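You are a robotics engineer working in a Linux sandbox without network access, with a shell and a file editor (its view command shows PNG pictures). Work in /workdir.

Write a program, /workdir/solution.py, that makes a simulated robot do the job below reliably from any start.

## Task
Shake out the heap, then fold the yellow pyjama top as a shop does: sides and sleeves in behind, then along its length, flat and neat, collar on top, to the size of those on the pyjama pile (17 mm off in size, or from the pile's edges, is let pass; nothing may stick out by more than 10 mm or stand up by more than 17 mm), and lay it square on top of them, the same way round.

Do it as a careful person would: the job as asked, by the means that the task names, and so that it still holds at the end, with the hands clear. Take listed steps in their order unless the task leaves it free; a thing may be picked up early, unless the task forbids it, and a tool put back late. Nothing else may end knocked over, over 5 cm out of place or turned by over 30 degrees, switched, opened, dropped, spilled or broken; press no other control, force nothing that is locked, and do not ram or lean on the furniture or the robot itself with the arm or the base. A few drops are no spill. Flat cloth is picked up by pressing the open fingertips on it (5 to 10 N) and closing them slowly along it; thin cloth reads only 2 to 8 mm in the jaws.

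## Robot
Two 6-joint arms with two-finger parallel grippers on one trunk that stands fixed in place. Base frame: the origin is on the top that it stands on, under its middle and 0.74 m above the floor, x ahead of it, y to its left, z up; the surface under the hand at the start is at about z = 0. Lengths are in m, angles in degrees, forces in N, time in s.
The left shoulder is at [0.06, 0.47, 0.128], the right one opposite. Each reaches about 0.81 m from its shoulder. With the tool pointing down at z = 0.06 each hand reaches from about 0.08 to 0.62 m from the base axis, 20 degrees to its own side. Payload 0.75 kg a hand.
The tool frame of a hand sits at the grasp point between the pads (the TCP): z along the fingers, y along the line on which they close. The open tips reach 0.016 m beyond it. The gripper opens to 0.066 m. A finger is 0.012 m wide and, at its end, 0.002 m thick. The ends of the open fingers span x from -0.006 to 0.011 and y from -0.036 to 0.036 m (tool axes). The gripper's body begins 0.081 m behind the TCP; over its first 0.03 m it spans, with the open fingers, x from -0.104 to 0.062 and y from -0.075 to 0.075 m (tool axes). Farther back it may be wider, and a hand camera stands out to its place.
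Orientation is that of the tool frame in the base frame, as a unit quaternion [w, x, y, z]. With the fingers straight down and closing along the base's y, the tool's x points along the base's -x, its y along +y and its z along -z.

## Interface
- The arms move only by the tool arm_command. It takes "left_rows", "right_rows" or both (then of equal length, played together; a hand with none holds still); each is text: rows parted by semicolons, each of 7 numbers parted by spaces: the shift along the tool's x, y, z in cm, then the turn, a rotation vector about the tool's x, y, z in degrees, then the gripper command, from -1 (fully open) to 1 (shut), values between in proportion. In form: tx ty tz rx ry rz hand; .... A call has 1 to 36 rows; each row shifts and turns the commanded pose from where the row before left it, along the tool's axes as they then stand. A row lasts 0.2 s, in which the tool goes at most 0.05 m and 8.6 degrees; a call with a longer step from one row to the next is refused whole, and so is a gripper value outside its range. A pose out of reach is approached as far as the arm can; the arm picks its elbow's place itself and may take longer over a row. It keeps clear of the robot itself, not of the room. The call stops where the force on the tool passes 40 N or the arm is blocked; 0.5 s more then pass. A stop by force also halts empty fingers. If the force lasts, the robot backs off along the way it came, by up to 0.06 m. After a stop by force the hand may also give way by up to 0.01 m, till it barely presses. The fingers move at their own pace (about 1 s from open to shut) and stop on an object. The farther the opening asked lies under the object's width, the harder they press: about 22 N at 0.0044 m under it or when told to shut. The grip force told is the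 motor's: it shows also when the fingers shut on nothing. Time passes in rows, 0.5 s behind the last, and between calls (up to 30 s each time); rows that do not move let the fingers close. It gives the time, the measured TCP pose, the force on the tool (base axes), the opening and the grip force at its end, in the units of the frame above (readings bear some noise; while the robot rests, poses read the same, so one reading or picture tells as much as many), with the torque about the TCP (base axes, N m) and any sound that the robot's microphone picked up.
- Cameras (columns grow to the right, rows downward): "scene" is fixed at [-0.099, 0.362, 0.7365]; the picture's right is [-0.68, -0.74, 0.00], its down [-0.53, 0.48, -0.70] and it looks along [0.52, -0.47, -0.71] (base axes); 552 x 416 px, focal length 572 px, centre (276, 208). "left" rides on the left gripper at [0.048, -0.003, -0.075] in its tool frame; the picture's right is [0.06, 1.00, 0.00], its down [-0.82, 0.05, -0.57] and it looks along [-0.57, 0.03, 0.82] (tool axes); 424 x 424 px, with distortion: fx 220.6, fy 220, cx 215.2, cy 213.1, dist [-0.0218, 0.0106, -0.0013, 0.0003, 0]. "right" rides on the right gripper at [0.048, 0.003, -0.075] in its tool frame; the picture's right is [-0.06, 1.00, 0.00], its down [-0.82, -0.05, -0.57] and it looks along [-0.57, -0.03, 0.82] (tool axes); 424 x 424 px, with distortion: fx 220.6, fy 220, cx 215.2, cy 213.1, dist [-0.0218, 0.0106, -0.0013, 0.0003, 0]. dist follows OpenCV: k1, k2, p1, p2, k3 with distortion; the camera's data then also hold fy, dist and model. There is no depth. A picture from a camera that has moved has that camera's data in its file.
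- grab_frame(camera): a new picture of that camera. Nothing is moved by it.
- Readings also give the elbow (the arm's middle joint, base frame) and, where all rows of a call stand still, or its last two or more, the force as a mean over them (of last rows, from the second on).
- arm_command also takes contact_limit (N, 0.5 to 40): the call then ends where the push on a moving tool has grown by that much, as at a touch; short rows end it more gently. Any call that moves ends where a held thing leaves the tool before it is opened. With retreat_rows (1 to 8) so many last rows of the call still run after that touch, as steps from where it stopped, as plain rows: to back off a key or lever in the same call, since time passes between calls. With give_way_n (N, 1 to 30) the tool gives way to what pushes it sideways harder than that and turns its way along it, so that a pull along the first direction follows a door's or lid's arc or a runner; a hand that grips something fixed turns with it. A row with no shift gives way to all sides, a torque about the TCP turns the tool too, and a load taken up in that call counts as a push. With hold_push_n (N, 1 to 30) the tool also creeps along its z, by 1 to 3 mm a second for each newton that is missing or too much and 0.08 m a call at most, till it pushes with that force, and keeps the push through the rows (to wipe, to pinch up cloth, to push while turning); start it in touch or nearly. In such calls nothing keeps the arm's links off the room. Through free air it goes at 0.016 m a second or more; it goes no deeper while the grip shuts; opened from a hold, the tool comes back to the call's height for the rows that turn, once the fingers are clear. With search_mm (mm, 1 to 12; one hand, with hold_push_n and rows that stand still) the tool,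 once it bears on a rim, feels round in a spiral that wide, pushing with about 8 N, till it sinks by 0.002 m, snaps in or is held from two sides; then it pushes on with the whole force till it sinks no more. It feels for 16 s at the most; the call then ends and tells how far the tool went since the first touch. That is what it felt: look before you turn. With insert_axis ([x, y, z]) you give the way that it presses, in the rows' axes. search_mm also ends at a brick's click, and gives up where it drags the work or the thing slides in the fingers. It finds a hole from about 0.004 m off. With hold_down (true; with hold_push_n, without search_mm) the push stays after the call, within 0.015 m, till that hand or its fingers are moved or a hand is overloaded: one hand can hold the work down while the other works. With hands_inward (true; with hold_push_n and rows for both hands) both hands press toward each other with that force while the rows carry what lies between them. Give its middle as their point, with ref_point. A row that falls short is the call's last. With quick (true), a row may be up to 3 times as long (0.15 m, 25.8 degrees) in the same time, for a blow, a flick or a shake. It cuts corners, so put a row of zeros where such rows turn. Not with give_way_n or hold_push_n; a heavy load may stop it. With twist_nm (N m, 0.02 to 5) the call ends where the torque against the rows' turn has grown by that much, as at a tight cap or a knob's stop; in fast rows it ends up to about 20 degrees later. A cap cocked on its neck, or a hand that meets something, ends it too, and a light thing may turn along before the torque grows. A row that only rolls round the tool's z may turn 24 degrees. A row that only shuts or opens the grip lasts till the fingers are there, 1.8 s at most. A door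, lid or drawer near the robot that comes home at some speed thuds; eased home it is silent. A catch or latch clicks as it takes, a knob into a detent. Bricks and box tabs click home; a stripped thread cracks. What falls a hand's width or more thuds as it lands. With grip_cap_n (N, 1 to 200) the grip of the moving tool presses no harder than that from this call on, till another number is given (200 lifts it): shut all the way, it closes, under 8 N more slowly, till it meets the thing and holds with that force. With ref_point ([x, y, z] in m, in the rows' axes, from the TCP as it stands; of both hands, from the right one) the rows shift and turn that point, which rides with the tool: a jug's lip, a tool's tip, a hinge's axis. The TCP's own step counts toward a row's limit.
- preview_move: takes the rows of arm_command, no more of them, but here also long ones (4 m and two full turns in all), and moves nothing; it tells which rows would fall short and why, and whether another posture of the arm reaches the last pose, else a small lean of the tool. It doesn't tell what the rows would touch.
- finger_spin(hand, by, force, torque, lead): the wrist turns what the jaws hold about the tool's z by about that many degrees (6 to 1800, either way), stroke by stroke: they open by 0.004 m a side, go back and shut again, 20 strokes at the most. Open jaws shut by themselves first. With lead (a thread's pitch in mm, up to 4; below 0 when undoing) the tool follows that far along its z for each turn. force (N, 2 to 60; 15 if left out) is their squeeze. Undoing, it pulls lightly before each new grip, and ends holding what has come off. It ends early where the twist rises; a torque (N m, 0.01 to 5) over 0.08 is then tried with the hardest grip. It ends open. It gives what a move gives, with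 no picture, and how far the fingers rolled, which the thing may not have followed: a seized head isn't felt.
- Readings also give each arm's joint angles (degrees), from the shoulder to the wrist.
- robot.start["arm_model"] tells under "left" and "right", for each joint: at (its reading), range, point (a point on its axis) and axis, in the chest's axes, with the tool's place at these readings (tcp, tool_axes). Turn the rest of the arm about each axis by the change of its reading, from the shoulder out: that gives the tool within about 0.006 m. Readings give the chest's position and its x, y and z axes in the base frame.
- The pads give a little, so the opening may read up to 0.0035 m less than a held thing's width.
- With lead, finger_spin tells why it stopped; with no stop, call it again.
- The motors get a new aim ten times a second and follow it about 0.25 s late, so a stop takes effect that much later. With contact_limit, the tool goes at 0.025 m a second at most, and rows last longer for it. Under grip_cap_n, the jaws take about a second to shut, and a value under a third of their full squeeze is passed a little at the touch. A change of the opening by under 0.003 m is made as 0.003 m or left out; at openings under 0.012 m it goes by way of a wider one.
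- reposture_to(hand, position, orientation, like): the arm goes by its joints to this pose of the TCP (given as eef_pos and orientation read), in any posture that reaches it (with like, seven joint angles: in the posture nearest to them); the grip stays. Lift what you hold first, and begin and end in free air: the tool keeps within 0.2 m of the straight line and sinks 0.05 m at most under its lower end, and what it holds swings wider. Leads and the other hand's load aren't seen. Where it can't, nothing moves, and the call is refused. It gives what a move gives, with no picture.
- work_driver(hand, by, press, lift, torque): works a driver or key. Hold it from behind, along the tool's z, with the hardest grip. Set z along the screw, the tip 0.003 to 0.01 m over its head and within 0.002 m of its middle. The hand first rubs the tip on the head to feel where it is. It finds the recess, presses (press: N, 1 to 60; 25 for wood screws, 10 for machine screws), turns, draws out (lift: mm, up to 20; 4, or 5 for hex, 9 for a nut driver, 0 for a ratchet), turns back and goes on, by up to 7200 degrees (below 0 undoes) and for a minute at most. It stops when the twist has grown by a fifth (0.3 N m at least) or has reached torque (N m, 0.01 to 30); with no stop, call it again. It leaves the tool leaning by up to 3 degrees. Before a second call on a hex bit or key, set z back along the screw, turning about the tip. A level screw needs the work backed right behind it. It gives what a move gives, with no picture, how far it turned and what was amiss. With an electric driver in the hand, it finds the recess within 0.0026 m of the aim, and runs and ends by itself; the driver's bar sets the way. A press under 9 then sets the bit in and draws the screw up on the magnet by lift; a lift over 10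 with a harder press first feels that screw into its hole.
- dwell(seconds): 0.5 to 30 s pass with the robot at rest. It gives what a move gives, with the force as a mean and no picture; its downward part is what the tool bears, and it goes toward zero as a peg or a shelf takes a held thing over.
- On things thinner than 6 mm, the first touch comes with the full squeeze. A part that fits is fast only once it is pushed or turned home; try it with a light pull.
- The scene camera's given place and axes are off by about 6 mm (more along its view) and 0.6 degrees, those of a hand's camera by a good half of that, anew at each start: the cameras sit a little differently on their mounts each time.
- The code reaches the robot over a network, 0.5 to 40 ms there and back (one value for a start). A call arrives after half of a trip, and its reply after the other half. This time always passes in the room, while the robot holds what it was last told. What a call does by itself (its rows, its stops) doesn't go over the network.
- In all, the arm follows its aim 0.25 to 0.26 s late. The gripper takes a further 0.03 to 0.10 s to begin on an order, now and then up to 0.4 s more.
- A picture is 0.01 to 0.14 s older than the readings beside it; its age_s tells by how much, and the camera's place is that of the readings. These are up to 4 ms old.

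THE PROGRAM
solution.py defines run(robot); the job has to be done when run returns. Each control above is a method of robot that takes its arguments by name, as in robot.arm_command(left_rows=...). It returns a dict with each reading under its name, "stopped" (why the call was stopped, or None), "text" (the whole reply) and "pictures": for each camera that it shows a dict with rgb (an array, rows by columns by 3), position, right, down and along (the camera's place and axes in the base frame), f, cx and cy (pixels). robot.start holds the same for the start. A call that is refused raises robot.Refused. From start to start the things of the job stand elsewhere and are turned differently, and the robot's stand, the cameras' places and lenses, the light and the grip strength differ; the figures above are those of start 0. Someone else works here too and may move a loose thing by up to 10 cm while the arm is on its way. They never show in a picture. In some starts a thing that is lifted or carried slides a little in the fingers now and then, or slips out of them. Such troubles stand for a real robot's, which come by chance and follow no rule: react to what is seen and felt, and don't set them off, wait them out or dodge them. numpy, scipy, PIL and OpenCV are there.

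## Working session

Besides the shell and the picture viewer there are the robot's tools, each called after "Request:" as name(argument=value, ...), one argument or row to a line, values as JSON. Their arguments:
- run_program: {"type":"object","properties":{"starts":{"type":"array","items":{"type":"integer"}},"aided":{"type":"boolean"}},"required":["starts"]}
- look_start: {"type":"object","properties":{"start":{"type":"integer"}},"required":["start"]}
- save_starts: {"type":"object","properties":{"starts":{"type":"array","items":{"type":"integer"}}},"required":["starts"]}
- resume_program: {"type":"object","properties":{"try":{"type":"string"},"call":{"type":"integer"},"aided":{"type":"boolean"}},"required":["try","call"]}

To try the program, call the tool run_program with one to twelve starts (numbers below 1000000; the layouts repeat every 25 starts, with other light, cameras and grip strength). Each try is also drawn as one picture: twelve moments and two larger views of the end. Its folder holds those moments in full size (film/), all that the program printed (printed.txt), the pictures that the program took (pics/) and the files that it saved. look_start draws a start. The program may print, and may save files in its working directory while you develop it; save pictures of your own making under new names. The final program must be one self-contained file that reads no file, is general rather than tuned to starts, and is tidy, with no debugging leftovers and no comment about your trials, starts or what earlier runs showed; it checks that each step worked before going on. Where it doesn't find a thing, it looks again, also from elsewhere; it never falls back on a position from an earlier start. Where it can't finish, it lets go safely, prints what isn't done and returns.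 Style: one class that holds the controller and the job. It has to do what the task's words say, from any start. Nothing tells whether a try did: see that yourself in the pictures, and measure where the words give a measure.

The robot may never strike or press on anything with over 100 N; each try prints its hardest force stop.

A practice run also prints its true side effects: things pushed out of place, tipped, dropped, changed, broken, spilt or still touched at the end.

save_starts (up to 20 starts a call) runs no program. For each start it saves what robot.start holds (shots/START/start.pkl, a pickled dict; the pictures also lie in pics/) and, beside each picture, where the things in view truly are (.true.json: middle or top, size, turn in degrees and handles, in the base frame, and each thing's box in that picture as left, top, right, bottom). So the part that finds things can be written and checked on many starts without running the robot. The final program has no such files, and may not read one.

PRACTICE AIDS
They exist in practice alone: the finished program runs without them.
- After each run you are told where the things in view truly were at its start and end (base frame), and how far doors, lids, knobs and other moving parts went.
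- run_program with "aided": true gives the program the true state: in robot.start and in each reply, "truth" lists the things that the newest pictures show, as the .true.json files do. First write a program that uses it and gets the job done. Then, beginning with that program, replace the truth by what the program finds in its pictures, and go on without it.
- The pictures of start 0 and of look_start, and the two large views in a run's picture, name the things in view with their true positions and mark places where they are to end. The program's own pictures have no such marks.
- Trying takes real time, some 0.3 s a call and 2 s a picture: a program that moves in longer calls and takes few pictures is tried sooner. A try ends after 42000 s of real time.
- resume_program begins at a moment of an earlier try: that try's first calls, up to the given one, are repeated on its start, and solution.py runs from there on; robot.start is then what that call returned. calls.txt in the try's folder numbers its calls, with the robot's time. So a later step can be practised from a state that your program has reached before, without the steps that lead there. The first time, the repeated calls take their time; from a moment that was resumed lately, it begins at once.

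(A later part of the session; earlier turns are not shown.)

```bash
cd /workdir/dev; cat core_arm.py job_pile.py
```

```text
class Job:
    """Drives the two arms and their cameras through the job."""

    def __init__(self, robot):
        self.robot, self.reply = robot, robot.start
        self.errors = {camera: np.zeros(12) for camera in HANDS + ("scene",)}
        self.sent = {hand: self.reading(hand) for hand in HANDS}
        self.opening = {hand: FULL_OPENING for hand in HANDS}
        self.pressed = set()

    # ---- Arms. Plans are made in true poses; the arms are told, and read, poses that carry their joints' errors.

    def reading(self, hand):
        return vec(*self.reply[hand + "_eef_pos"]), Rotation.from_quat(np.roll(self.reply[hand + "_orientation"], -1)).as_matrix()

    def with_errors(self, hand, pose, sign):
        q = inverse_kinematics(hand, *pose)
        return pose if q is None else forward_kinematics(hand, q + sign * np.degrees(self.errors[hand][:6]))[:2]

    def aim(self, hand):
        """The true pose that the hand was last sent to."""
        return self.with_errors(hand, self.sent[hand], 1)

    def tips(self, hand):
        """Where the fingertips truly are."""
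        p, R = self.with_errors(hand, self.reading(hand), 1)
        return p + TIP * R[:, 2]

    def gap(self, hand):
        return self.reply[hand + "_finger_gap"]

    def send(self, paths, **options):
        """Plays a list of true poses with openings per hand; returns why it was stopped, if it was."""
        reach = 3 if options.get("quick") else 1
        rows, ends = {hand: [] for hand in paths}, {hand: [] for hand in paths}
        last = {hand: self.sent[hand] for hand in paths}
        for steps in zip(*paths.values()):
            goals = {hand: self.with_errors(hand, step[:2], -1) for hand, step in zip(paths, steps)}
            parts = max(rows_between(last[hand], goals[hand], 0.0495 * reach, 8.5 * reach) for hand in paths)
            for hand, step in zip(paths, steps):
                for p, R in [between(last[hand], goals[hand], k / parts) for k in range(1, parts + 1)]:
                    q, S = last[hand]
                    numbers = (*(100 * (p - q) @ S), *np.degrees(rotvec(S.T @ R)), 1 - 2 * step[2] / FULL_OPENING)
                    rows[hand].append(" ".join(f"{number:.4f}" for number in numbers))
                    ends[hand].append(((p, R), step[2]))
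                    last[hand] = p, R
        for first in range(0, max(map(len, rows.values())), 36):
            self.reply = self.robot.arm_command(**{hand + "_rows": "; ".join(rows[hand][first:first + 36]) for hand in paths}, **options)
            for hand in paths:
                self.sent[hand], self.opening[hand] = ends[hand][first:first + 36][-1]
            if self.reply["stopped"]:
                self.sent.update({hand: self.reading(hand) for hand in paths})
                return self.reply["stopped"]
        return None

    def route(self, legs, start=None):
        """Poses, row by row, along straight legs; raises where an arm cannot follow or the hands come too near.

        A leg maps hands to (fingertip position, axes, opening), and may hold a "pace" (m a row) and a least number of "rows".
        """
        hands = [hand for hand in HANDS if any(hand in leg for leg in legs)]
        now = {hand: (start or {}).get(hand) or (*self.aim(hand), self.opening[hand]) for hand in HANDS}
        paths = {hand: [] for hand in hands}
        for leg in legs:
            goals = dict(now)
            rolls = {hand: inverse_kinematics(hand, *now[hand][:2])[5] for hand in hands}
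            for lean in range(0, 45, 4):
                for hand in set(hands) & set(leg):
                    tips, R, opening = leg[hand]
                    goals[hand] = (*reaching(hand, tips, turn(along(-90 * SIDE[hand] - 90), lean) @ R, rolls[hand]), opening)
                if clearance(goals["left"][:2], goals["right"][:2]) > 0.03:
                    break
            count = max(leg.get("rows", 1), *(rows_between(now[hand], goals[hand], leg.get("pace", 0.047), 8.2 * max(1, leg.get("pace", 0) / 0.05))
                                              for hand in hands))
            for hand in hands:
                for k in range(1, count + 1):
                    p, R = between(now[hand], goals[hand], k / count)
                    R = leant_into_reach(hand, p, R, 0.2, rolls[hand])
                    rolls[hand] = inverse_kinematics(hand, p, R)[5]
                    paths[hand].append((p, R, goals[hand][2]))
            now = goals
        if not self.apart(paths):
            raise RuntimeError("the hands would meet")
        return paths

    def apart(self, paths):
        count = max(map(len, paths.values()))
        left, right = (paths.get(hand) or [self.aim(hand)] * count for hand in HANDS)
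        return all(np.linalg.norm(a[0] - b[0]) > 0.45 or clearance(a[:2], b[:2]) > 0.015 for a, b in zip(left, right))

    def move(self, *legs, **options):
        return self.send(self.route(legs), **options)

    def swing(self, goals):
        """Takes empty hands through free air, by their joints, to (TCP, axes, opening)."""
        ends = {hand: (inverse_kinematics(hand, *self.aim(hand)), inverse_kinematics(hand, *goal[:2])) for hand, goal in goals.items()}

        def poses(hand, count):
            return [forward_kinematics(hand, off_the_wall(hand, q))[:2] for q in np.linspace(*ends[hand], count + 1)]

        count = max(1, *(math.ceil(1.05 * sum(rows_between(a, b, 0.00495, 0.85) for a, b in zip(way, way[1:])) / 10)
                         for way in (poses(hand, 4) for hand in goals)))
        paths = {hand: [(*pose, goals[hand][2]) for pose in poses(hand, count)[1:]] for hand in goals}
        if len(paths) == 2 and not self.apart(paths):
            first = next((hand for hand in HANDS if self.apart({hand: paths[hand]})), None)
            if first is None:
                raise RuntimeError("the hands would meet")
            self.swing({first: goals[first]})
            return self.swing({hand: goals[hand] for hand in goals if hand != first})
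        stopped = self.send(paths)
        if stopped:
            raise RuntimeError(f"a hand was held up on its way: {stopped}")
        for hand in goals:
            if hand in self.pressed or np.linalg.norm(self.reading(hand)[0] - self.sent[hand][0]) > 0.02:
                self.settle(hand)

    # ---- Cameras.

    def take(self, camera):
        picture = dict(self.robot.grab_frame(camera=camera)["pictures"][camera], camera=camera)
        picture["position"], picture["axes"] = vec(*picture["position"]), camera_axes(picture)
        if camera in HANDS:
            picture["joints"] = vec(*self.reply[camera + "_joint angles"])[[0, 1, 3, 4, 5, 6]] * JOINT_SIGN[camera]
        return picture

    def placed(self, picture):
        picture["place"], picture["view"] = corrected_camera(picture, self.errors[picture["camera"]])
        picture["layers"] = colour_layers(picture)
        return picture

    def view_from(self, views):
        """Pictures from poses (TCP, axes) of one hand or both."""
        self.swing({hand: (*pose, FULL_OPENING) for hand, pose in views.items()})
        return [self.take(hand) for hand in views]

    def park(self, *hands):
        self.swing({hand: (*view_pose(hand, vec(0.33, 0.33 * SIDE[hand], 0.34), vec(0.33, 0.0, 0.0)), FULL_OPENING) for hand in hands})

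    def settle(self, hand):
        """Restates the hand's aim outright, as pressing shifts it by an amount that is not told."""
        p, R = self.sent[hand]
        self.reply = self.robot.reposture_to(hand=hand, position=p.tolist(), orientation=np.roll(Rotation.from_matrix(R).as_quat(), 1).tolist(),
                                             like=list(self.reply[hand + "_joint angles"]))
        self.pressed.discard(hand)

    def take_bearings(self):
        """Looks at the table from many sides, and finds the errors of the joints from what the pictures have in common."""
        pictures = []
        for rounds in range(3):
            for hand in HANDS:
                self.park(*HANDS)
                for pose in bearing_views(hand, rounds):
                    pictures += self.view_from({hand: pose})
                pictures.append(self.take("scene"))
            self.errors, support = calibrate(pictures)
            if min(support[hand] for hand in HANDS) > 500:
                return [self.placed(picture) for picture in pictures if picture["camera"] in HANDS]
        raise RuntimeError("the cameras show too little to take their bearings from")

    def survey(self, centre, radius=0.25, level=0.0):
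        """Pictures of the table round a centre, by both hands."""
        pictures, height = [], min(0.38, level + 0.05 + 1.3 * radius)
        for ahead, across in ((-1, -0.3), (0, 0.3), (1, 0.0)):
            pictures += self.view_from({
                hand: view_pose(hand, vec(centre[0] - 0.03 + 0.4 * ahead * radius, centre[1] + (0.09 + 0.32 * radius) * SIDE[hand], height),
                                vec(centre[0] + 0.55 * ahead * radius, centre[1] - across * radius * SIDE[hand], level))
                for hand in HANDS})
        return [self.placed(picture) for picture in pictures]

    # ---- Taking hold of cloth and letting it go.

    def pinch(self, grasps, style=None, least=0.0015):
        """Presses the open fingertips on the cloth at its edge and closes them along it, deeper in after a miss.

        A grasp is (point of the edge, direction into the cloth, axes). Returns how far from the edge each hand holds.
        """
        first, opening, sweep, tilt, press = style or self.v["style"]
        grasps = {hand: (edge, R[:, 1] * np.sign(R[:, 1] @ inward), R) for hand, (edge, inward, R) in grasps.items()}
        poses = {hand: (edge + (first - opening / 2) * inward, turn(np.cross(inward, UP), tilt) @ R) for hand, (edge, inward, R) in grasps.items()}
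        self.swing({hand: (*reaching(hand, p + 0.13 * UP, R), opening) for hand, (p, R) in poses.items()})
        self.move({hand: (p + 0.03 * UP, R, opening) for hand, (p, R) in poses.items()})
        depths = {}
        for hand, (centre, R) in poses.items():
            inward, across = grasps[hand][1], np.cross(UP, grasps[hand][1])
            for deeper, aside in ((0, 0), (0.004, 0.004), (0.008, -0.004), (0.013, 0)):
                tips = centre + deeper * inward + aside * across
                self.move({hand: (tips + 0.02 * UP, R, opening)}, {"rows": 2, hand: (tips + 0.003 * UP, R, opening)})
                self.press_and_close(hand, sweep * opening / 2 * inward, press)
                self.note("PINCH", self.stage, hand, (first, opening, sweep, tilt, press), deeper, self.gap(hand))
                if self.gap(hand) >= least:
                    depths[hand] = first + deeper
                    break
                self.move({hand: (self.here(hand)[0], R, 0.02)}, {hand: (self.here(hand)[0] + 0.02 * UP, R, 0.02)})
            else:
                raise RuntimeError("the fingers get no hold on the cloth")
        return depths

    def press_and_close(self, hand, shift, press):
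        (p, R), opening = self.aim(hand), self.opening[hand]
        path = [(p, R, opening)] * 5 + [(p + min(k, 6) / 6 * shift, R, opening * max(0, 1 - (k - 1) / 6)) for k in range(1, 9)]
        self.pressed.add(hand)
        if self.send({hand: path}, hold_push_n=press, insert_axis=(-R[2]).round(4).tolist()):
            self.send({hand: [(*self.aim(hand), 0.0)]})
        else:
            p, R = self.sent[hand]
            self.sent[hand] = vec(p[0], p[1], self.reading(hand)[0][2] - 0.005), R

    def holds(self, *hands):
        return all(self.gap(hand) > 0.0008 for hand in hands)

    def here(self, hand):
        """The fingertips' place and the axes that the hand was last sent to."""
        p, R = self.aim(hand)
        return p + TIP * R[:, 2], R

    def let_go(self, aways, opening=0.035, rise=0.04):
        """Opens the fingers and draws them away and up."""
        now = {hand: self.here(hand) for hand in aways}
        self.move({hand: (p, R, opening) for hand, (p, R) in now.items()},
                  {"rows": 2, "pace": 0.02, **{hand: (p + aways[hand] + rise * UP, R, opening) for hand, (p, R) in now.items()}},
                  {hand: (p + aways[hand] + 0.12 * UP, R, opening) for hand, (p, R) in now.items()})

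    # ---- The pile.

    def look_down(self, centre, level):
        """Pictures by the right hand from all round a place that is too far for the left."""
        pictures = []
        for offset in ((-0.1, 0.0), (0.0, 0.09), (-0.02, -0.1), (0.05, 0.0)):
            pictures += self.view_from({"right": view_pose("right", vec(centre[0] + offset[0], centre[1] + offset[1], level + 0.25),
                                                           vec(centre[0], centre[1], level))})
        return [self.placed(picture) for picture in pictures]

    def find_pile(self, near):
        pile = pile_in(self.keep("pile", self.look_down(near, 0.04)))
        self.note("pile", {k: v for k, v in pile.items() if k != "outline"})
        return pile

    def slide(self, pile, way):
        """Slides the pile along an arc, with two open fingertips against its side."""
        planned = pushes(pile, way)
        if planned is None:
            raise RuntimeError("the hands cannot get behind the pile")
        for hand, poses in planned:
            self.park(*HANDS)
            (start, first), (goal, last) = poses[0], poses[-1]
            back = unit(poses[-2][0] - goal)
            self.swing({hand: (*reaching(hand, start + 0.14 * UP, first), FULL_OPENING)})
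            self.move({hand: (start + 0.02 * UP, first, FULL_OPENING)}, {"rows": 2, hand: (start, first, FULL_OPENING)})
            self.move(*({"pace": 0.014, hand: (p, R, FULL_OPENING)} for p, R in poses[1:]))
            self.glance("pushed")
            self.move({hand: (goal + 0.025 * back + 0.01 * UP, last, FULL_OPENING)}, {hand: (goal + 0.03 * back + 0.14 * UP, last, FULL_OPENING)})
        return slid(pile, way)
```

```bash
cd /workdir/dev; cat job_cloth.py devrun.py v6.py e5.py
```

```text
    # ---- Carrying cloth between both hands.

    def pair(self, centre, span, axes, facing=0.0, **more):
        """A leg that takes the shut hands to either side of a point, turned together to face a heading."""
        return {**more, **{hand: (vec(*centre) + SIDE[hand] * span / 2 * along(facing + 90), turn(UP, facing) @ axes[hand], 0.0) for hand in HANDS}}

    def shake(self, x, y, z, span, axes):
        self.move(*(self.pair((x + dx, y, z), span, axes, pace=0.15) for dx in (0.06, -0.06, 0.06, -0.06, 0.0)), quick=True)

    def raised(self, shift):
        return {"rows": 2, **{hand: (self.here(hand)[0] + shift, self.here(hand)[1], 0.0) for hand in HANDS}}

    def take_end(self, end, left_side, half, goal, facing_there=0.0, style=None, floor=0.012):
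        """Pinches a square end with both hands, the left one on the given side of it, so that they can take it to a goal.

        Returns the hands' axes as for facing straight ahead, the heading they face, and how deep they hold.
        """
        edges = {hand: spot(end, 0.0, left_side * SIDE[hand] * half) for hand in HANDS}
        facing = wrapped(heading_of(edges["left"] - edges["right"]) - 90)
        axes = pinch_axes({hand: (edges[hand], end["heading"]) for hand in HANDS},
                          {hand: vec(*goal[:2], 0) + SIDE[hand] * half * along(facing_there + 90) for hand in HANDS}, facing_there - facing, floor)
        depths = self.pinch({hand: (edges[hand], along(end["heading"]), axes[hand]) for hand in HANDS}, style)
        return {hand: turn(UP, -facing) @ axes[hand] for hand in HANDS}, facing, depths

    # ---- Shaking out and laying flat.

    def spread_heap(self, pictures):
        patch = footprint(pictures)
        hull = cv2.convexHull(outline(patch).astype(np.float32)).reshape(-1, 2).astype(float)
        ends = sorted(max(itertools.combinations(hull, 2), key=lambda two: np.linalg.norm(two[0] - two[1])), key=lambda p: -p[1])
        inward = {hand: tip_of(patch, end) for hand, end in zip(HANDS, ends)}
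        spots = {hand: vec(*end, 0) + 0.018 * inward[hand] for hand, end in zip(HANDS, ends)}
        ways = {hand: np.cross(UP, inward[hand]) for hand in HANDS}
        axes = pinch_axes({hand: (spots[hand], heading_of(ways[hand])) for hand in HANDS})
        self.stage = "heap"
        self.pinch({hand: (spots[hand], ways[hand], axes[hand]) for hand in HANDS}, (0.019, 0.038, 0, 0, 7))
        axes = {hand: turn(UP, wrapped(2 * (90 - heading_of(inward[hand]))) / 2) @ axes[hand] for hand in HANDS}
        y = 0.04
        self.move(self.raised(0.06 * UP), self.pair((0.33, y, 0.25), 0.30, axes), self.pair((0.38, y, 0.45), 0.43, axes))
        self.shake(0.38, y, 0.45, 0.43, axes)
        self.move(self.pair((0.58, y, 0.38), 0.43, axes), self.pair((0.55, y, 0.31), 0.43, axes), self.pair((0.21, y, 0.02), 0.43, axes))
        self.let_go({hand: 0.03 * SIDE[hand] * along(90) for hand in HANDS})

    def lay_by_hem(self, end, left_side, hem_far, y):
        """Hangs the top from its hem, shakes it and lays it along the table; returns the heading from hem to collar."""
        half, crossed = end["width"] / 2 - 0.016, abs(abs(end["heading"]) - 90) < 45
        self.stage = "hem"
        span, hang = 2 * half + 0.012, 0.43
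        x0, x1, y, way = (0.107, 0.545, min(y, 0.062), 1) if hem_far else (0.62, 0.18, y, -1)
        axes, facing, _ = self.take_end(end, left_side, half, (min(x0, x1), y))
        x = 0.3 if hem_far else 0.45
        legs = [self.raised(0.05 * UP)]
        if crossed:
            axes = {hand: upright(axes[hand]) for hand in HANDS}
            legs += [self.pair((0.34, across, z), span, axes, share * facing) for share, across, z in ((1, 0.0, 0.14), (0.7, 0.03, 0.26), (0.35, 0.05, 0.36))]
        self.move(*legs, self.pair((x, y, hang + 0.04), span, axes))
        self.shake(x, y, hang + 0.04, span, axes)
        self.move(self.pair((x0, y, hang + 0.02), span, axes, rows=7), self.pair((x0, y, hang + 0.02), span, axes, rows=3),
                  self.pair((x0 + way * 0.03, y, hang - 0.03), span, axes, rows=2),
                  self.pair((x1 - way * 0.03, y, 0.035), span, axes, pace=0.04), self.pair((x1, y, 0.008), span, axes, rows=2))
        self.let_go({hand: 0.025 * way * along(0) for hand in HANDS})
        return 180.0 if hem_far else 0.0

    def lay_across(self, end, left_side):
        """Puts the hem down a quarter turn round, where each hand can take the corner that the other had."""
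        half = end["width"] / 2 - 0.016
        self.stage = "hem"
        axes, facing, _ = self.take_end(end, left_side, half, (0.34, 0.1), -90.0)
        axes, span = {hand: upright(axes[hand]) for hand in HANDS}, 2 * half + 0.012
        self.move(self.raised(0.05 * UP), self.pair((0.36, 0.05, 0.36), span, axes, facing),
                  *(self.pair((0.34, y, z), span, axes, facing) for y, z, facing in
                    ((0.08, 0.43, -30), (0.13, 0.44, -60), (0.2, 0.42, -90), (0.17, 0.33, -90), (0.2, 0.19, -90), (0.02, 0.03, -90))),
                  self.pair((0.34, -0.01, 0.01), span, axes, -90, rows=2))
        self.let_go({hand: 0.025 * along(-90) for hand in HANDS})
        return 90.0

    def sides_of(self, end):
        far = abs(end["heading"]) > 90
        return {"left": -1 if far else 1, "right": 1 if far else -1}

    def smooth_sleeve(self, end, side):
        """Holds the body down with one hand and strokes a sleeve outward with the other, which turns back a folded cuff."""
        hand, holder = HANDS if side == self.sides_of(end)["left"] else HANDS[::-1]
        opening, level = 0.03, self.v["stroke"]
        start, goal, hold = spot(end, 0.345, 0.115 * side), spot(end, 0.305, 0.27 * side), spot(end, 0.345, -0.085 * side)
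        spots, openings = {hand: start, holder: hold}, {hand: opening, holder: 0.05}
        axes = pinch_axes({hand: (start, heading_of(goal - start) + 90), holder: (hold, end["heading"])})
        self.swing({h: (*reaching(h, spots[h] + 0.13 * UP, axes[h]), openings[h]) for h in HANDS})
        self.move({h: (spots[h] + 0.03 * UP, axes[h], openings[h]) for h in HANDS},
                  {"rows": 2, holder: (hold + 0.004 * UP, axes[holder], 0.05), hand: (start + level * UP, axes[hand], opening)})
        self.pressed.update(HANDS)
        self.send({holder: [(*self.aim(holder), 0.05)] * 4}, hold_push_n=12, hold_down=True, insert_axis=(-axes[holder][2]).round(4).tolist())
        self.move({"pace": 0.02, hand: (0.35 * start + 0.65 * goal + level * UP, axes[hand], opening)},
                  {"pace": 0.01, hand: (goal + 0.02 * UP, axes[hand], opening)})
        self.move({h: (self.here(h)[0] + 0.13 * UP, axes[h], openings[h]) for h in HANDS})

    def look(self, tag, centre, radius, height, level=0.0):
        return cloth_patch(self.keep(tag, self.survey(centre, radius, level)), height)

    def see_top(self, tag, near, depth):
        patch, white = self.look(tag, (0.36, 0.05), 0.25, 0.002)
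        top = square_end(patch, 0.325, depth, near)
        local = seen_from(top, outline(patch))
        top.update(length=length_of(top, patch, 0.085), face_up=white.sum() * CELL ** 2 > 0.0015, sleeves=(local[:, 1].max(), -local[:, 1].min()), area=patch.sum() * CELL ** 2)
        self.note("top", top)
        return dict(top, patch=patch)

    def lay_flat(self, y):
        top, laid = self.see_top("lay1", None, 0.14), False
        for k in range(3):
            far = abs(top["heading"]) > 90
            if laid and far and not top["face_up"]:
                break
            left_side = self.sides_of(top)["left"]
            if far == top["face_up"]:
                top = self.see_top("across", self.lay_across(top, left_side), 0.07)
                near = self.lay_by_hem(top, 1, True, y)
            else:
                near = self.lay_by_hem(top, left_side, not far, y)
            top, laid = self.see_top("lay", near, 0.22), True
            curled = [side for side, reach in zip((1, -1), top["sleeves"]) if reach < 0.224]
            for side in curled:
                self.smooth_sleeve(top, side)
            if curled:
                top = self.see_top("stroked", near, 0.22)
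        return top

    # ---- Folding.

    def arc(self, start, goal, R, rise):
        return [(start + (goal - start) * (1 - math.cos(a)) / 2 + rise * math.sin(a) * UP, R, 0.0) for a in np.linspace(0, math.pi, 6)[1:]]

    def fold_point(self, end, side, start, goal, rise, level, wipe, tag):
        """Pinches the edge at (length, aside) on one side, and lays that point of the edge at the goal."""
        hand = "left" if side == self.sides_of(end)["left"] else "right"
        inward, edge = -side * along(end["heading"] + 90), spot(end, start[0], side * start[1])
        R = pinch_axes({hand: (edge, heading_of(inward))})[hand]
        self.park(*HANDS)
        self.stage = tag
        depth = self.pinch({hand: (edge, inward, R)})[hand]
        legs = self.arc(self.here(hand)[0], spot(end, goal[0], side * (goal[1] + depth), level), R, rise)
        self.move(*({"pace": 0.035, hand: leg} for leg in legs), {hand: legs[-1]})
        if wipe:
            self.let_go({hand: 0.045 * inward}, 0.028, 0.006)
        else:
            self.let_go({hand: 0.02 * inward}, 0.028)

    def cuff(self, end, patch, side):
        local = seen_from(end, outline(patch)) * (1, side)
        length = local[local[:, 1] > local[:, 1].max() - 0.004, 0].mean() - 0.012
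        return length, local[np.abs(local[:, 0] - length) < 0.004, 1].max()

    def fold_sides(self, top, width):
        cuffs = {side: self.cuff(top, top["patch"], side) for side in (1, -1)}
        for side in (1, -1):
            first = self.v["first"]
            self.fold_point(top, side, (first, top["width"] / 2), (first, width + 0.006 - top["width"] / 2), self.v["rise"], 0.012, False, "side")
        patch = self.look("sides", spot(top, 0.21, 0), 0.22, 0.005)[0]
        for side, level in ((1, 0.016), (-1, 0.022)):
            length, aside = cuffs[side]
            self.note("cuff", cuffs[side], self.cuff(top, patch, side))
            self.fold_point(top, side, self.cuff(top, patch, side), (length - self.v["pull"][0], width + 0.006 - aside - self.v["pull"][1]),
                            0.85 * (aside - width / 2 - 0.026), level, False, "cuff")

    def fold_length(self, strip, length):
        half = min(strip["width"], 0.2) / 2 - 0.022
        sides, inward = self.sides_of(strip), along(strip["heading"])
        self.stage = "length"
        axes, facing, depths = self.take_end(strip, sides["left"], half, spot(strip, 0.38, 0), style=self.v["hem"])
        arcs = {hand: self.arc(self.here(hand)[0], spot(strip, 2 * (strip["length"] - length) - depths[hand] - 0.002, sides[hand] * half, 0.022),
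                               turn(UP, facing) @ axes[hand], self.v["arch"]) for hand in HANDS}
        self.move(*({"pace": 0.04, **{hand: arcs[hand][k] for hand in HANDS}} for k in (0, 1, 2, 3, 4, 4)))
        self.let_go({hand: 0.01 * inward for hand in HANDS}, 0.03)

    def lay_on_pile(self, pack, patch, pile):
        """Lifts the pack by its open end, which turns its front up, and lays it on the pile from the fold on."""
        half, top, heading = min(pack["width"], 0.2) / 2 - self.v["inset"], 0.042, pile["heading"]
        local = seen_from(pack, outline(patch))
        edge = np.mean([local[np.abs(local[:, 1] - side * half) < 0.005, 0].max() for side in (1, -1)])
        end = {"middle": spot(pack, edge, 0), "heading": pack["heading"] + 180}
        self.stage = "pack"
        for style in (self.v["pack"], (0.05, 0.064, 1, 6, 8)):
            axes, facing, depths = self.take_end(end, 1, half, spot(pile, 0.08, 0), heading, style, 0.055)
            self.move(self.raised(0.07 * UP + 0.015 * along(end["heading"])))
            self.glance("pack_lift")
            truth = self.truth()
            self.note("LIFT", edge, truth["neck"], truth["own_corners"])
            if self.holds(*HANDS) and truth["neck"][2] > 0.025 or style[0] == 0.05:
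                break
            self.move(self.raised(-0.05 * UP - 0.015 * along(end["heading"])))
            self.let_go({hand: -0.01 * along(end["heading"]) for hand in HANDS})
        axes, span, hang = {hand: upright(axes[hand]) for hand in HANDS}, 2 * half + 0.004, edge - np.mean(list(depths.values()))
        fold = -pack["length"] / 2
        self.move(self.pair(spot(end, 0.6 * hang, 0, hang + top + 0.04), span, axes, facing, pace=0.04))
        self.glance("pack_up")
        over = self.pair(spot(pile, fold, 0, top + hang + 0.035), span, axes, heading, pace=0.035)
        self.move(over, dict(over, rows=3))
        self.glance("pack_over")
        self.move(self.pair(spot(pile, fold + 0.01, 0, top + hang - 0.005), span, axes, heading, pace=0.03),
                  *(self.pair(spot(pile, fold + hang * ahead, 0, top + 0.016 + hang * high), span, axes, heading, pace=0.03)
                    for ahead, high in ((0.55, 0.58), (0.92, 0.12), (1, 0))),
                  self.pair(spot(pile, fold + hang, 0, top + 0.016), span, axes, heading, rows=2))
        self.glance("pack_down")
        self.let_go({hand: self.v["brush"] * along(heading) for hand in HANDS}, 0.032, 0.008)

    def work(self):
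        pictures = self.take_bearings()
        home = pile = self.find_pile(pile_in(pictures)["middle"])
        self.spread_heap(pictures + self.keep("heap", self.survey((0.29, 0.05), 0.15)))
        top = self.lay_flat(max(0.045, pile["outline"][:, 1].max() + 0.296))
        self.fold_sides(top, 0.189)
        patch, white = self.look("strip", spot(top, 0.21, 0), 0.2, 0.009)
        strip = square_end(patch, 0.19, 0.3, 180); strip["length"] = length_of(strip, patch, 0.085); self.note("strip", strip)
        self.fold_length(strip, 0.228)
        patch, white = self.look("pack", spot(strip, 0.32, 0), 0.11, 0.014)
        pack = square_end(patch, 0.19, 0.17, 180); pack["length"] = length_of(pack, patch, 0.085); self.note("pack", pack)
        way = way_into_reach(pile, outline(patch)[::5])
        there = self.slide(pile, way); self.note("expected", way, there["middle"], there["heading"])
        pile = self.find_pile(there["middle"])
        self.lay_on_pile(pack, patch, pile)
        self.look("laid", pile["middle"], 0.11, 0.056, 0.05)
        self.slide(pile, way_to(pile, home))
        self.keep("final", self.look_down(home["middle"], 0.05))
        self.park(*HANDS)

import pickle, time, traceback
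KEYS = {0.3538: 0, 0.2828: 1, 0.2896: 2, 0.3096: 3, 0.2728: 4, 0.3109: 5, 0.2957: 6, 0.3384: 7, 0.3044: 8, 0.2927: 9, 0.302: 10, 0.3157: 11, 0.3505: 12, 0.3706: 13, 0.3042: 14, 0.3566: 15, 0.3596: 16, 0.2762: 17, 0.3215: 18, 0.3034: 19, 0.3075: 20, 0.2962: 21, 0.276: 22, 0.3113: 23, 0.3512: 24}


class Dev(Job):
    def __init__(self, robot):
        super().__init__(robot)
        self.log, self.t0, self.n, self.last_truth, self.calls = open("log.txt", "a"), time.time(), 0, None, 0
        self.piles = {}
        np.set_printoptions(precision=4, suppress=True, linewidth=250, legacy="1.25")

    def note(self, *things):
        print(f"[{self.reply['time_s']:.1f} {time.time() - self.t0:.0f} #{self.calls}]", *things, file=self.log, flush=True)

    def truth(self):
        return self.last_truth

    def see_truth(self, reply):
        for t in reply.get("truth") or []:
            if "yellow" in t["name"]: self.last_truth = t
            elif "folded" in t["name"]: self.piles[t["centre"][2] > 0.02] = (t["centre"], t["yaw"])

    def send(self, paths, **options):
        stopped = super().send(paths, **options)
        self.calls += 1
        self.see_truth(self.reply)
        self.note("  ", len(next(iter(paths.values()))), options or "", *(f"{h[0]} {self.tips(h).round(3)} e{(1000 * (self.reading(h)[0] - self.sent[h][0])).round()} F{self.reply[h + '_force']} g{self.gap(h)}" for h in paths), stopped or "")
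        return stopped

    def settle(self, hand):
        e0 = (1000 * (self.reading(hand)[0] - self.sent[hand][0])).round()
        try:
            super().settle(hand); self.calls += 1
            self.note("  settle", hand, e0, (1000 * (self.reading(hand)[0] - self.sent[hand][0])).round(), self.reply["stopped"])
        except self.robot.Refused as e:
            self.note("  settle refused", e)

    def take(self, camera):
        reply = self.robot.grab_frame(camera=camera); self.calls += 1
        self.see_truth(reply)
        robot, self.robot = self.robot, type("R", (), {"grab_frame": staticmethod(lambda camera: reply)})
        picture = super().take(camera)
        self.robot = robot
        return picture

    def keep(self, tag, pictures):
        self.n += 1
        pickle.dump(dict(pics=[{k: v for k, v in p.items() if k != "layers"} for p in pictures], truth=self.last_truth, piles=self.piles, errors=self.errors), open(f"k{self.n:03d}_{tag}.pkl", "wb"))
        self.note("KEEP", self.n, tag, {k: v for k, v in (self.last_truth or {}).items() if k not in ("name", "box")}, "PILES", self.piles)
        return pictures

    def glance(self, tag, hand=None):
        self.keep("g_" + tag, [self.take(c) for c in ("scene",) + HANDS])


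def run(robot):
    job = Dev(robot)
    s = KEYS[min(KEYS, key=lambda k: abs(k - robot.start["left_eef_pos"][0]))]
    job.v = variant(s); job.note(s, job.v)
    try:
        job.work()
    except Exception as e:
        job.note(traceback.format_exc()); print("failed", e)
    print(s, "real", round(time.time() - job.t0))


def variant(s):
    k = [0, 2, 1, 5, 3, 8, 4, 9, 6, 11, 7, 20].index(s)
    return dict(style=(0.026, 0.04, 1, 4, 7), stroke=(0.009, 0.011)[k // 2 % 2], first=(0.025, 0.04)[k // 6], rise=(0.068, 0.08)[k // 3 % 2],
                pull=(0.02, 0.011), hem=((0.026, 0.04, 1, 4, 7), (0.028, 0.048, 1, 8, 7))[(k + k // 2) % 2], arch=(0.135, 0.11)[k // 4 % 2],
                pack=((0.032, 0.05, 1, 4, 7), (0.044, 0.062, 1, 5, 7), (0.03, 0.052, 1, 7, 7))[(k + k // 3) % 3], inset=(0.02, 0.028)[k // 2 % 2], brush=(0.04, 0.015)[(k + k // 4) % 2])

def load(run_, tag):
    import glob
    d = pickle.load(open(sorted(glob.glob(f"/workdir/runs/{run_}/k*_{tag}.pkl"))[-1], "rb"))
    return d

def restored(job, run_, tag):
    d = load(run_, tag); job.errors = d["errors"]
    return [job.placed(p) for p in d["pics"]]

def scoop(job, hand, corner, inward, R, first, opening, tilt, press, drop, film):
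    R = turn(np.cross(inward, UP), tilt) @ R
    c, s = math.cos(math.radians(tilt)), math.sin(math.radians(tilt))
    tips = corner + (first - c * opening / 2) * inward + s * opening / 2 * UP
    job.move({hand: (tips + 0.025 * UP, R, opening)}, {"rows": 3, hand: (tips + 0.004 * UP, R, opening)})
    p, R = job.aim(hand)
    job.pressed.add(hand)
    axis = (-R[2]).round(4).tolist()
    shift = opening / 2 * (c * inward - drop * s * UP)
    path = [(p, R, opening)] * 5 + [(p + min(k, 8) / 8 * shift, R, opening * max(0, 1 - (k - 1) / 8)) for k in range(1, 11)]
    if film:
        job.send({hand: path[:5]}, hold_push_n=press, insert_axis=axis); job.keep("g_s", [job.take(hand)])
        for a, b in ((5, 9), (9, 11), (11, 15)):
            job.send({hand: path[a:b]}); job.keep("g_s", [job.take(hand)])
    else:
        job.send({hand: path}, hold_push_n=press, insert_axis=axis); job.keep("g_s", [job.take(hand)])
    p, R = job.sent[hand]
    job.sent[hand] = vec(p[0], p[1], job.reading(hand)[0][2] - 0.005), R
    job.note("PINCH", hand, job.gap(hand))

def run(robot):
    import json
    q = json.load(open("/workdir/dev/queue.json")); v = q.pop(0); json.dump(q, open("/workdir/dev/queue.json", "w"))
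    job = Dev(robot); job.v = variant(4); job.note(v)
    try:
        patch = cloth_patch(restored(job, v["src"], "pack"), 0.014)[0]
        pack = square_end(patch, 0.19, 0.17, 180); pack["length"] = length_of(pack, patch, 0.085)
        local = seen_from(pack, outline(patch))
        grasps = {}
        for hand in HANDS:
            side = -SIDE[hand]
            k = np.argmax(local @ (1, side * 1.0)); corner = spot(pack, *local[k])
            inward = along(pack["heading"] + 180 - SIDE[hand] * v["skew"])
            corner = corner + v.get("aside", 0) * (-SIDE[hand]) * along(90) + v.get("ahead", 0) * along(0)
            opts = []
            for yaw, lean in itertools.product((90, -90), range(-40, 41, 5)):
                R = tool_axes(heading_of(inward) + yaw, lean); T = turn(np.cross(inward, UP), v["tilt"]) @ R
                if all(feasible(hand, corner + d * inward + 0.005 * UP - TIP * T[:, 2], T, 1.0, 0.03) for d in (0, 0.04)):
                    opts.append((abs(lean) + 0.1 * abs(inverse_kinematics(hand, corner - TIP * T[:, 2], T)[5] ) + (30 if T[1, 0] * SIDE[hand] * v.get("cam", 1) > 0 else 0), lean, R))
            grasps[hand] = corner, inward, min(opts, key=lambda o: o[0])[2]
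            job.note(hand, corner, [(round(o[0]), o[1]) for o in opts])
        job.park(*HANDS); job.settle("left"); job.settle("right")
        job.swing({h: (*reaching(h, c + 0.01 * i + 0.1 * UP, turn(np.cross(i, UP), v["tilt"]) @ R), v["opening"]) for h, (c, i, R) in grasps.items()})
        for hand in HANDS:
            scoop(job, hand, *grasps[hand], v["first"], v["opening"], v["tilt"], v.get("press", 7), v.get("drop", 1), v.get("film"))
        pile = pile_in(restored(job, v["src"], "pile")); heading, top, fold = pile["heading"], 0.042, -pack["length"] / 2
        held = {h: seen_from(pack, job.tips(h)) for h in HANDS}
        hang = np.mean([held[h][0] for h in HANDS]); job.note("held", held, pack)
        flat = {h: turn(UP, 90 - heading_of(grasps[h][1]) - 90) @ upright(grasps[h][2]) for h in HANDS}
        def leg(frame, ahead, high, skew=0, tilt=0, **more):
            out = dict(more)
            for h in HANDS:
                R = turn(UP, frame["heading"] + SIDE[h] * skew) @ turn((0, 1, 0), tilt) @ flat[h]
                out[h] = (spot(frame, ahead + held[h][0] - hang, -held[h][1] + v.get("taut", 0.002) * SIDE[h], high), R, 0.0)
            return out
        end = {"middle": spot(pack, hang, 0), "heading": pack["heading"] + 180}
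        job.move(job.raised(0.04 * UP + 0.005 * along(0)), leg(end, 0.25 * hang, 0.65 * hang + 0.02, -v["skew"] / 2, pace=0.03), leg(end, 0.7 * hang, hang + top + 0.04, pace=0.03))
        job.glance("up")
        over = leg(pile, fold - 0.005, top + hang + 0.03, pace=0.035)
        job.move(over, dict(over, rows=3))
        job.move(leg(pile, fold + 0.005, top + hang - 0.005, pace=0.03),
                 *(leg(pile, fold + (hang + v["pull"]) * ahead, top + v["level"] + hang * high, v["last"] * ahead, v.get("over", 0) * ahead, pace=0.03) for ahead, high in ((0.55, 0.58), (0.92, 0.12), (1, 0))),
                 leg(pile, fold + hang + v["pull"], top + v["level"], v["last"], v.get("over", 0), rows=2))
        job.glance("down")
        job.let_go({h: v["brush"] * along(heading + SIDE[h] * v["last"]) for h in HANDS}, v.get("open", 0.032), 0.008)
        job.look("laid", pile["middle"], 0.11, 0.056, 0.05); print(job.truth()["top_z"])
    except Exception as e:
        job.note(traceback.format_exc()); print("failed", e)
```

```bash
cd /workdir/dev; cat fake2.py fk pv.py hm.py mv.py; cat /tmp/t2.py; ls ../runs | tail -30
```

```text
"""kinematic stand-in with a flat painted world"""
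import pickle, sys, os, glob, json, numpy as np, cv2
from scipy.spatial.transform import Rotation as Rot
src = open('/workdir/solution.py').read(); ns = {}; exec(src, ns); globals().update({k: v for k, v in ns.items() if not k.startswith('__')})
def shirt(kind, hem, heading):
    e = {"middle": vec(*hem, 0), "heading": heading}
    h = {"flat": [(0, .162), (.25, .162), (.245, .21), (.33, .222), (.375, .155), (.43, .058), (.41, 0)],
         "flop": [(0, .162), (.2, .162), (.26, .24), (.28, .22), (.28, 0)], "strip": [(0, .095), (.41, .095), (.43, .058), (.41, 0)],
         "pack": [(.205, .095), (.41, .095), (.43, .058), (.41, 0)]}[kind]
    P = np.array([spot(e, *q) for q in h + [(a, -b) for a, b in h[::-1]]])
    return P, [spot(e, .015, .15), spot(e, .015, -.15), spot(e, .32, -.25), spot(e, .32, .25)]
class Fake:
    class Refused(Exception): pass
    def __init__(s, n):
        s.start = pickle.load(open(f'/workdir/shots/{n}/start.pkl', 'rb')); s.cur = dict(s.start); s.t = 0; s.n = n
        s.P = {h: (np.array(s.start[h + '_eef_pos']), Rot.from_quat(np.roll(s.start[h + '_orientation'], -1))) for h in HANDS}
        s.mount = {}
        for h in HANDS:
            p, R = s.P[h]; pic = s.start['pictures'][h]; s.mount[h] = (R.inv().apply(pic['position'] - p), R.inv().as_matrix() @ camera_axes(pic))
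        for f in glob.glob(f'/workdir/shots/{n}/pics/*.true.json'):
            for t in json.load(open(f))['things']:
                if 'folded' in t['name'] and t['centre'][2] > 0.025: s.pile = t
        s.B = n % 25 in (2, 5, 8, 9, 11, 12, 20, 21, 23); s.releases = 0; s.closed = False; s.low = 9; s.gap = 9
    def arm_command(s, quick=False, **kw):
        for h in HANDS:
            if h + '_rows' not in kw: continue
            p, R = s.P[h]; rows = [np.array(r.split(), float) for r in kw[h + '_rows'].split(';')]; k = 3 if quick else 1
            assert len(rows) <= 36
            for r in rows:
                assert np.linalg.norm(r[:3]) <= 5.0 * k and np.linalg.norm(r[3:6]) <= 8.6 * k and abs(r[6]) <= 1, r
                p = p + R.apply(r[:3] / 100); R = R * Rot.from_rotvec(r[3:6], degrees=True)
                if s.t > 3 and not feasible(h, p, R.as_matrix(), -0.5): print('infeasible', s.t, h, p.round(3), inverse_kinematics(h, p, R.as_matrix()))
            if 'hold_push_n' in kw: p = p + 0.008 * R.apply(kw.get('insert_axis', [0, 0, 1]))
            s.P[h] = (p, R); s.cur[h + '_eef_pos'] = list(p); s.cur[h + '_orientation'] = list(np.roll(R.as_quat(), 1)); s.cur[h + '_finger_gap'] = max(0.004, 0.033 * (1 - r[6]))
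            if 'hold_push_n' in kw: s.P[h] = (p + 0.005 * R.apply(kw.get('insert_axis', [0, 0, 1])), R)
            q = inverse_kinematics(h, p, R.as_matrix()) * JOINT_SIGN[h]; s.cur[h + '_joint angles'] = list(np.insert(q, 2, 0))
        closed = any(s.cur[h + '_finger_gap'] < 0.005 for h in HANDS); s.releases += s.closed and not closed; s.closed = closed
        s.t += 0.5 + 0.2 * len(rows); s.cur['time_s'] = s.t; s.cur['stopped'] = None
        return dict(s.cur)
    def reposture_to(s, hand, position, orientation, like=None):
        s.P[hand] = (np.array(position), Rot.from_quat(np.roll(orientation, -1))); s.t += 1
        return dict(s.cur)
    def world(s):
        k = s.releases; hem, hd = (0.555, 0.05), 178
        if k == 0: return np.array([(.2, .07, 0), (.224, .156, 0), (.33, .14, 0), (.39, .02, 0), (.344, -.056, 0), (.25, -.03, 0)]), [vec(0, 0, 0)] * 4, None
        if k == 1: return (*shirt('flop', (0.49, 0.03), 176), vec(0.25, 0.04, 0) if s.B else None)
        if k == 2: return (*shirt('flop', (0.34, -0.03), 92), None) if s.B else (*shirt('flat', (0.165, 0.05), 2), vec(0.42, 0.04, 0))
        return (*shirt('flat' if k < 7 else 'strip' if k == 7 else 'pack', hem, hd), None)
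    def grab_frame(s, camera):
        pic = dict(s.start['pictures'][camera])
        if camera in HANDS:
            p, R = s.P[camera]; pic['position'] = p + R.apply(s.mount[camera][0]); pic['right'], pic['down'], pic['along'] = (R.as_matrix() @ s.mount[camera][1]).T
        pic['place'], pic['view'] = np.array(pic['position']), camera_axes(pic)
        im = np.zeros_like(pic['rgb']); im[:] = (165, 120, 78)
        def fill(P, c):
            P = np.vstack([np.linspace(a, b, 20) for a, b in zip(P, np.roll(P, -1, 0))]); cv2.fillPoly(im, [np.round(project(pic, P)[0] * 8).astype('i4')], c, cv2.LINE_AA, 3)
        disc = lambda c: np.array([c + 0.03 * along(a) for a in range(0, 360, 20)])
        P, own, moon = s.world(); fill(P, (175, 138, 58))
        if moon is not None: fill(disc(moon), (220, 220, 215))
        e = {"middle": vec(*s.pile['centre'][:2], 0.04), "heading": s.pile['yaw'] + 90}
        fill(np.array([spot(e, *q) for q in ((-.11, .09), (.095, .09), (.11, .055), (.095, 0), (.11, -.055), (.095, -.09), (-.11, -.09))]), (60, 130, 120)); fill(disc(spot(e, -0.04, 0)), (220, 220, 215))
        pic['rgb'] = im; s.t += 0.05
        return dict(s.cur, pictures={camera: pic}, truth=[dict(name='yellow', neck=[0,0,1], top_z=0, own_corners=[list(p) for p in own])])
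def moved(r):
    def slide(self, pile, way):
        there = ns['Job'].slide(self, pile, way); r.pile = dict(centre=there['middle'], yaw=there['heading'] - 90); return there
    return slide
if __name__ == '__main__':
    ns['calibrate'] = lambda pics: ({c: np.zeros(12) for c in HANDS + ('scene',)}, {c: 9999 for c in HANDS + ('scene',)})
    for n in sys.argv[1:]:
        os.system(f'rm -rf /tmp/fk{n}; mkdir -p /tmp/fk{n}'); os.chdir(f'/tmp/fk{n}')
        r = Fake(int(n)); ns['Dev'].slide = moved(r); r.v = ns['variant'](int(n)); ns['run'](r); print('sim time', round(r.t), 'releases', r.releases)
#!/bin/bash
cd /workdir; python3 dev/fake2.py 0 1 2 3 4 5 > /tmp/a.txt 2>&1 & python3 dev/fake2.py 6 7 8 9 20 11 > /tmp/b.txt 2>&1; wait; cat /tmp/a.txt /tmp/b.txt | cut -c1-150 | uniq -w 25 | grep -v " real "
"""pv.py runs tags [starts] [cols]: mosaic + height map in the pile's (or pack's) true frame"""
exec(open("/workdir/dev/hm.py").read().rsplit("if __name__",1)[0])
def framed(d,c,h):
    R=turn(UP,-h); out=[]
    for p in d['pics']:
        q=dict(p); q['place']=R@(p['place']-vec(*c[:2],0)); q['view']=R@p['view']; out.append(q)
    return out
a=sys.argv; ims=[]; box=(-0.15,0.15,-0.15,0.15)
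for run in a[1].split(','):
  for f in files(run,a[2].split(','),None if len(a)<4 or a[3]=='all' else a[3].split(',')):
    d=load_keep(f); t=d['truth']; onpile=f[-8:-4]!='pack'
    if onpile: c,h=d['piles'][True] if d['piles'] else ([0.448,-0.151],-55); h+=90; z0=0.042
    else: C=np.array(t['corners']); c=vec(np.sort(C[:,0])[2:].mean()-0.1145,C[:,1].mean()); h=180; z0=0
    pics=framed(d,c,h)
    H,S=heights(pics,box,np.arange(-0.004,0.056,0.001)+z0); H=H-z0
    im=cv2.applyColorMap(np.clip(H/0.05*255,0,255).astype('u1'),cv2.COLORMAP_TURBO)[::-1,::-1,::-1].copy(); im[S[::-1,::-1]<0.06]//=3
    m=cv2.resize(mosaic(pics,z0+0.02,2,box,power=5),im.shape[1::-1])
    for k in (m,im):
        cv2.rectangle(k,(150-95,150-115),(150+95,150+115),(255,255,255),1)
    if t:
        L=lambda P:(np.array(P)[...,:2]-c[:2])@np.stack([along(h),along(h+90)],1)[:2]
        for P,col in [(p,(255,0,0)) for p in t['corners']]+[(t['neck'],(0,255,0))]+[(p,(0,0,255)) for p in t['own_corners'][:2]]:
            u,v=L(P); cv2.circle(m,(int(150-1000*v),int(150-1000*u)),3,col,1)
    cv2.putText(m,run+' '+f.split('/')[-2].split('start')[1]+' '+f[-9:-4]+(' z%.3f'%(t['top_z']-z0) if t else ''),(4,14),0,0.5,(255,255,255),1)
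    ims+=[m,im]
vw.sheet(ims,int(a[4]) if len(a)>4 else 6,'/workdir/pics/v.png')
"""hm.py run tags starts cols: height maps"""
exec(open('/workdir/dev/mv.py').read().split("if __name__")[0])
import time
def heights(pictures, box, zs, cell=0.001):
    xs, ys = np.arange(box[0], box[1], cell), np.arange(box[2], box[3], cell)
    grid = np.stack([*np.meshgrid(xs, ys, indexing='ij'), np.zeros((len(xs), len(ys)))], -1)
    greys = []
    for p in pictures:
        g = np.log(p['rgb'][..., :2].astype(np.float32).mean(2) + 8)
        g = cv2.GaussianBlur(g, (0, 0), 0.7) - cv2.GaussianBlur(g, (0, 0), 1.6)
        greys.append(np.dstack([g, p['layers'][..., 3]]))
    scores = []
    for z in zs:
        tot = 0; n = 0; sq = 0
        for p, g in zip(pictures, greys):
            w = cv2.remap(g, project(p, grid + z * UP)[0], None, cv2.INTER_LINEAR)
            ok = (w[..., 1] > 0.99).astype(np.float32); a = w[..., 0] * ok
            a = a / np.sqrt(cv2.GaussianBlur(a * a, (0, 0), 3) + 2e-6)
            tot = tot + a; sq = sq + a * a; n = n + ok
        scores.append(cv2.GaussianBlur((tot * tot - sq) / np.maximum(n * (n - 1), 1), (0, 0), 6))
    scores = np.array(scores)
    return np.array(zs)[scores.argmax(0)], scores.max(0)
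if __name__ == '__main__':
    a = sys.argv; ims = []; box = eval(a[5]) if len(a) > 5 else (0.09, 0.39, -0.11, 0.19)
    for f in files(a[1], a[2].split(','), None if a[3] == 'all' else a[3].split(',')):
        d = load_keep(f); t0 = time.time()
        H, S = heights(d['pics'], box, np.arange(-0.004, 0.06, 0.001))
        im = cv2.applyColorMap(np.clip(H / 0.05 * 255, 0, 255).astype('u1'), cv2.COLORMAP_TURBO)[::-1, ::-1, ::-1].copy()
        im[S[::-1, ::-1] < 0.06] //= 3
        m = mosaic(d['pics'], 0.015, 2, box, power=5)
        cv2.putText(im, f.split('/')[-2].split('start')[1] + ' z%.3f' % d['truth']['top_z'], (4, 14), 0, 0.5, (255, 255, 255), 1)
        for k in range(6): cv2.rectangle(im, (10 + 20 * k, 285), (30 + 20 * k, 295), tuple(int(c) for c in cv2.applyColorMap(np.uint8([[min(255, 51 * k)]]), cv2.COLORMAP_TURBO)[0, 0, ::-1]), -1)
        ims += [cv2.resize(m, im.shape[1::-1]), im]
        print(f[-30:], round(time.time() - t0, 1), H[S > 0.2].max().round(3), np.median(S).round(2))
    vw.sheet(ims, int(a[4]), '/workdir/pics/v.png')
"""mv.py run tags [starts] [cols] [up]: mosaics of surveys"""
exec(open('/workdir/dev/tl.py').read())
def load_keep(f):
    d=vw.load(f)
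    for p in d['pics']: place(p,d['errors'])
    return d
def mos(f,box=(0.04,0.64,-0.28,0.36),up=1.4,h=0.004,mark=True):
    h={"laid":0.06,"final":0.06,"pile":0.04,"pack":0.02,"strip":0.012}.get(os.path.basename(f)[5:-4],h)
    d=load_keep(f); im=mosaic([p for p in d['pics'] if p['camera']!='scene'],h,up,box,power=5); t=d['truth']
    im=vw.grid(im,*box,CELL/up,0.1)
    if t and mark:
        for p,c in zip(t['own_corners']+[t['neck']],[(255,0,0),(255,0,255),(0,0,255),(0,255,255),(0,255,0)]): cv2.circle(im,px(p,box,up),3,c,1)
    cv2.putText(im,f.split('/')[-2].split('start')[1]+' '+os.path.basename(f)[:-4]+(' z%.3f'%t['top_z'] if t else ''),(40,14),0,0.5,(255,255,255),1)
    return im
def files(run,tags,starts=None):
    ds=sorted(glob.glob(f'/workdir/runs/{run}_start*'),key=lambda d:int(d.split('start')[1]))
    return [f for d in ds if not starts or d.split('start')[1] in starts for f in sorted(glob.glob(d+'/k*.pkl')) if os.path.basename(f)[5:-4] in tags]
if __name__=='__main__':
    a=sys.argv; starts=a[3].split(',') if len(a)>3 and a[3]!='all' else None
    box=eval(a[6]) if len(a)>6 else (0.04,0.64,-0.28,0.36)
    vw.sheet([mos(f,box,up=float(a[5]) if len(a)>5 else 1.4) for f in files(a[1],a[2].split(','),starts)],int(a[4]) if len(a)>4 else 4,'/workdir/pics/v.png')
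import sys,os,time
exec(open('/workdir/dev/fake2.py').read().split("if __name__")[0])
os.chdir('/tmp'); rng=np.random.default_rng(0)
lean=lambda ps:[(h[0],round(math.degrees(math.acos(-p[0][1][2,2])))) for h,p in ps]
for n,x,y,h in json.load(open('/workdir/dev/piles.json'))[int(sys.argv[1])::2]:
    pile=dict(middle=vec(x,y,0),heading=h,length=0.229,width=0.189); t=time.time()
    yc=min(0.062,max(0.045,max(spot(pile,a,0.09)[1] for a in (-0.11,0.09))+0.29))
    patch=np.zeros(PLAN_SHAPE,'u1'); patch[int((0.122+.04)/CELL):int((0.352+.04)/CELL),int((yc-.097+.6)/CELL):int((yc+.097+.6)/CELL)]=1
    try:
        w=way_into_reach(pile,outline(patch)[::5]); th=slid(pile,w); b=way_to(th,pile); res=[]
        for k in range(3):
            r=Fake(0); job=ns['Dev'](r); job.v=ns['variant']((0,1,3)[k]); job.glance=lambda t:None; job.last_truth=dict(neck=[0,0,1],own_corners=0); job.park(*HANDS)
            p2=dict(th,middle=th['middle']+(0,1,-1)[k]*vec(0.01,-0.01,0),heading=th['heading']-(0,1,-1)[k]*4)
            try: job.lay_on_pile(dict(middle=vec(0.352,yc,0),heading=180+(0,4,-4)[k],width=0.19,length=0.23),patch,p2); res.append('ok')
            except RuntimeError as e: res.append(str(e)[4:])
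        print(n,h,th['middle'][:2].round(2),np.round(w,2),[round(float(np.linalg.norm((spot(th,a,0.075)-SHOULDER['left'])[:2])),2) for a in (-0.12,0.085)],lean(pushes(pile,w)),lean(pushes(th,b)),res)
    except RuntimeError as e: print(n,yc,e)
015_start11
015_start2
015_start20
015_start3
015_start4
015_start5
015_start6
015_start7
015_start8
015_start9
016_start0
016_start1
016_start11
016_start2
016_start20
016_start3
016_start4
016_start5
016_start6
016_start7
016_start8
016_start9
017_start4
018_start4
019_start4
020_start4
021_start4
022_start4
023_start4
024_start4
```

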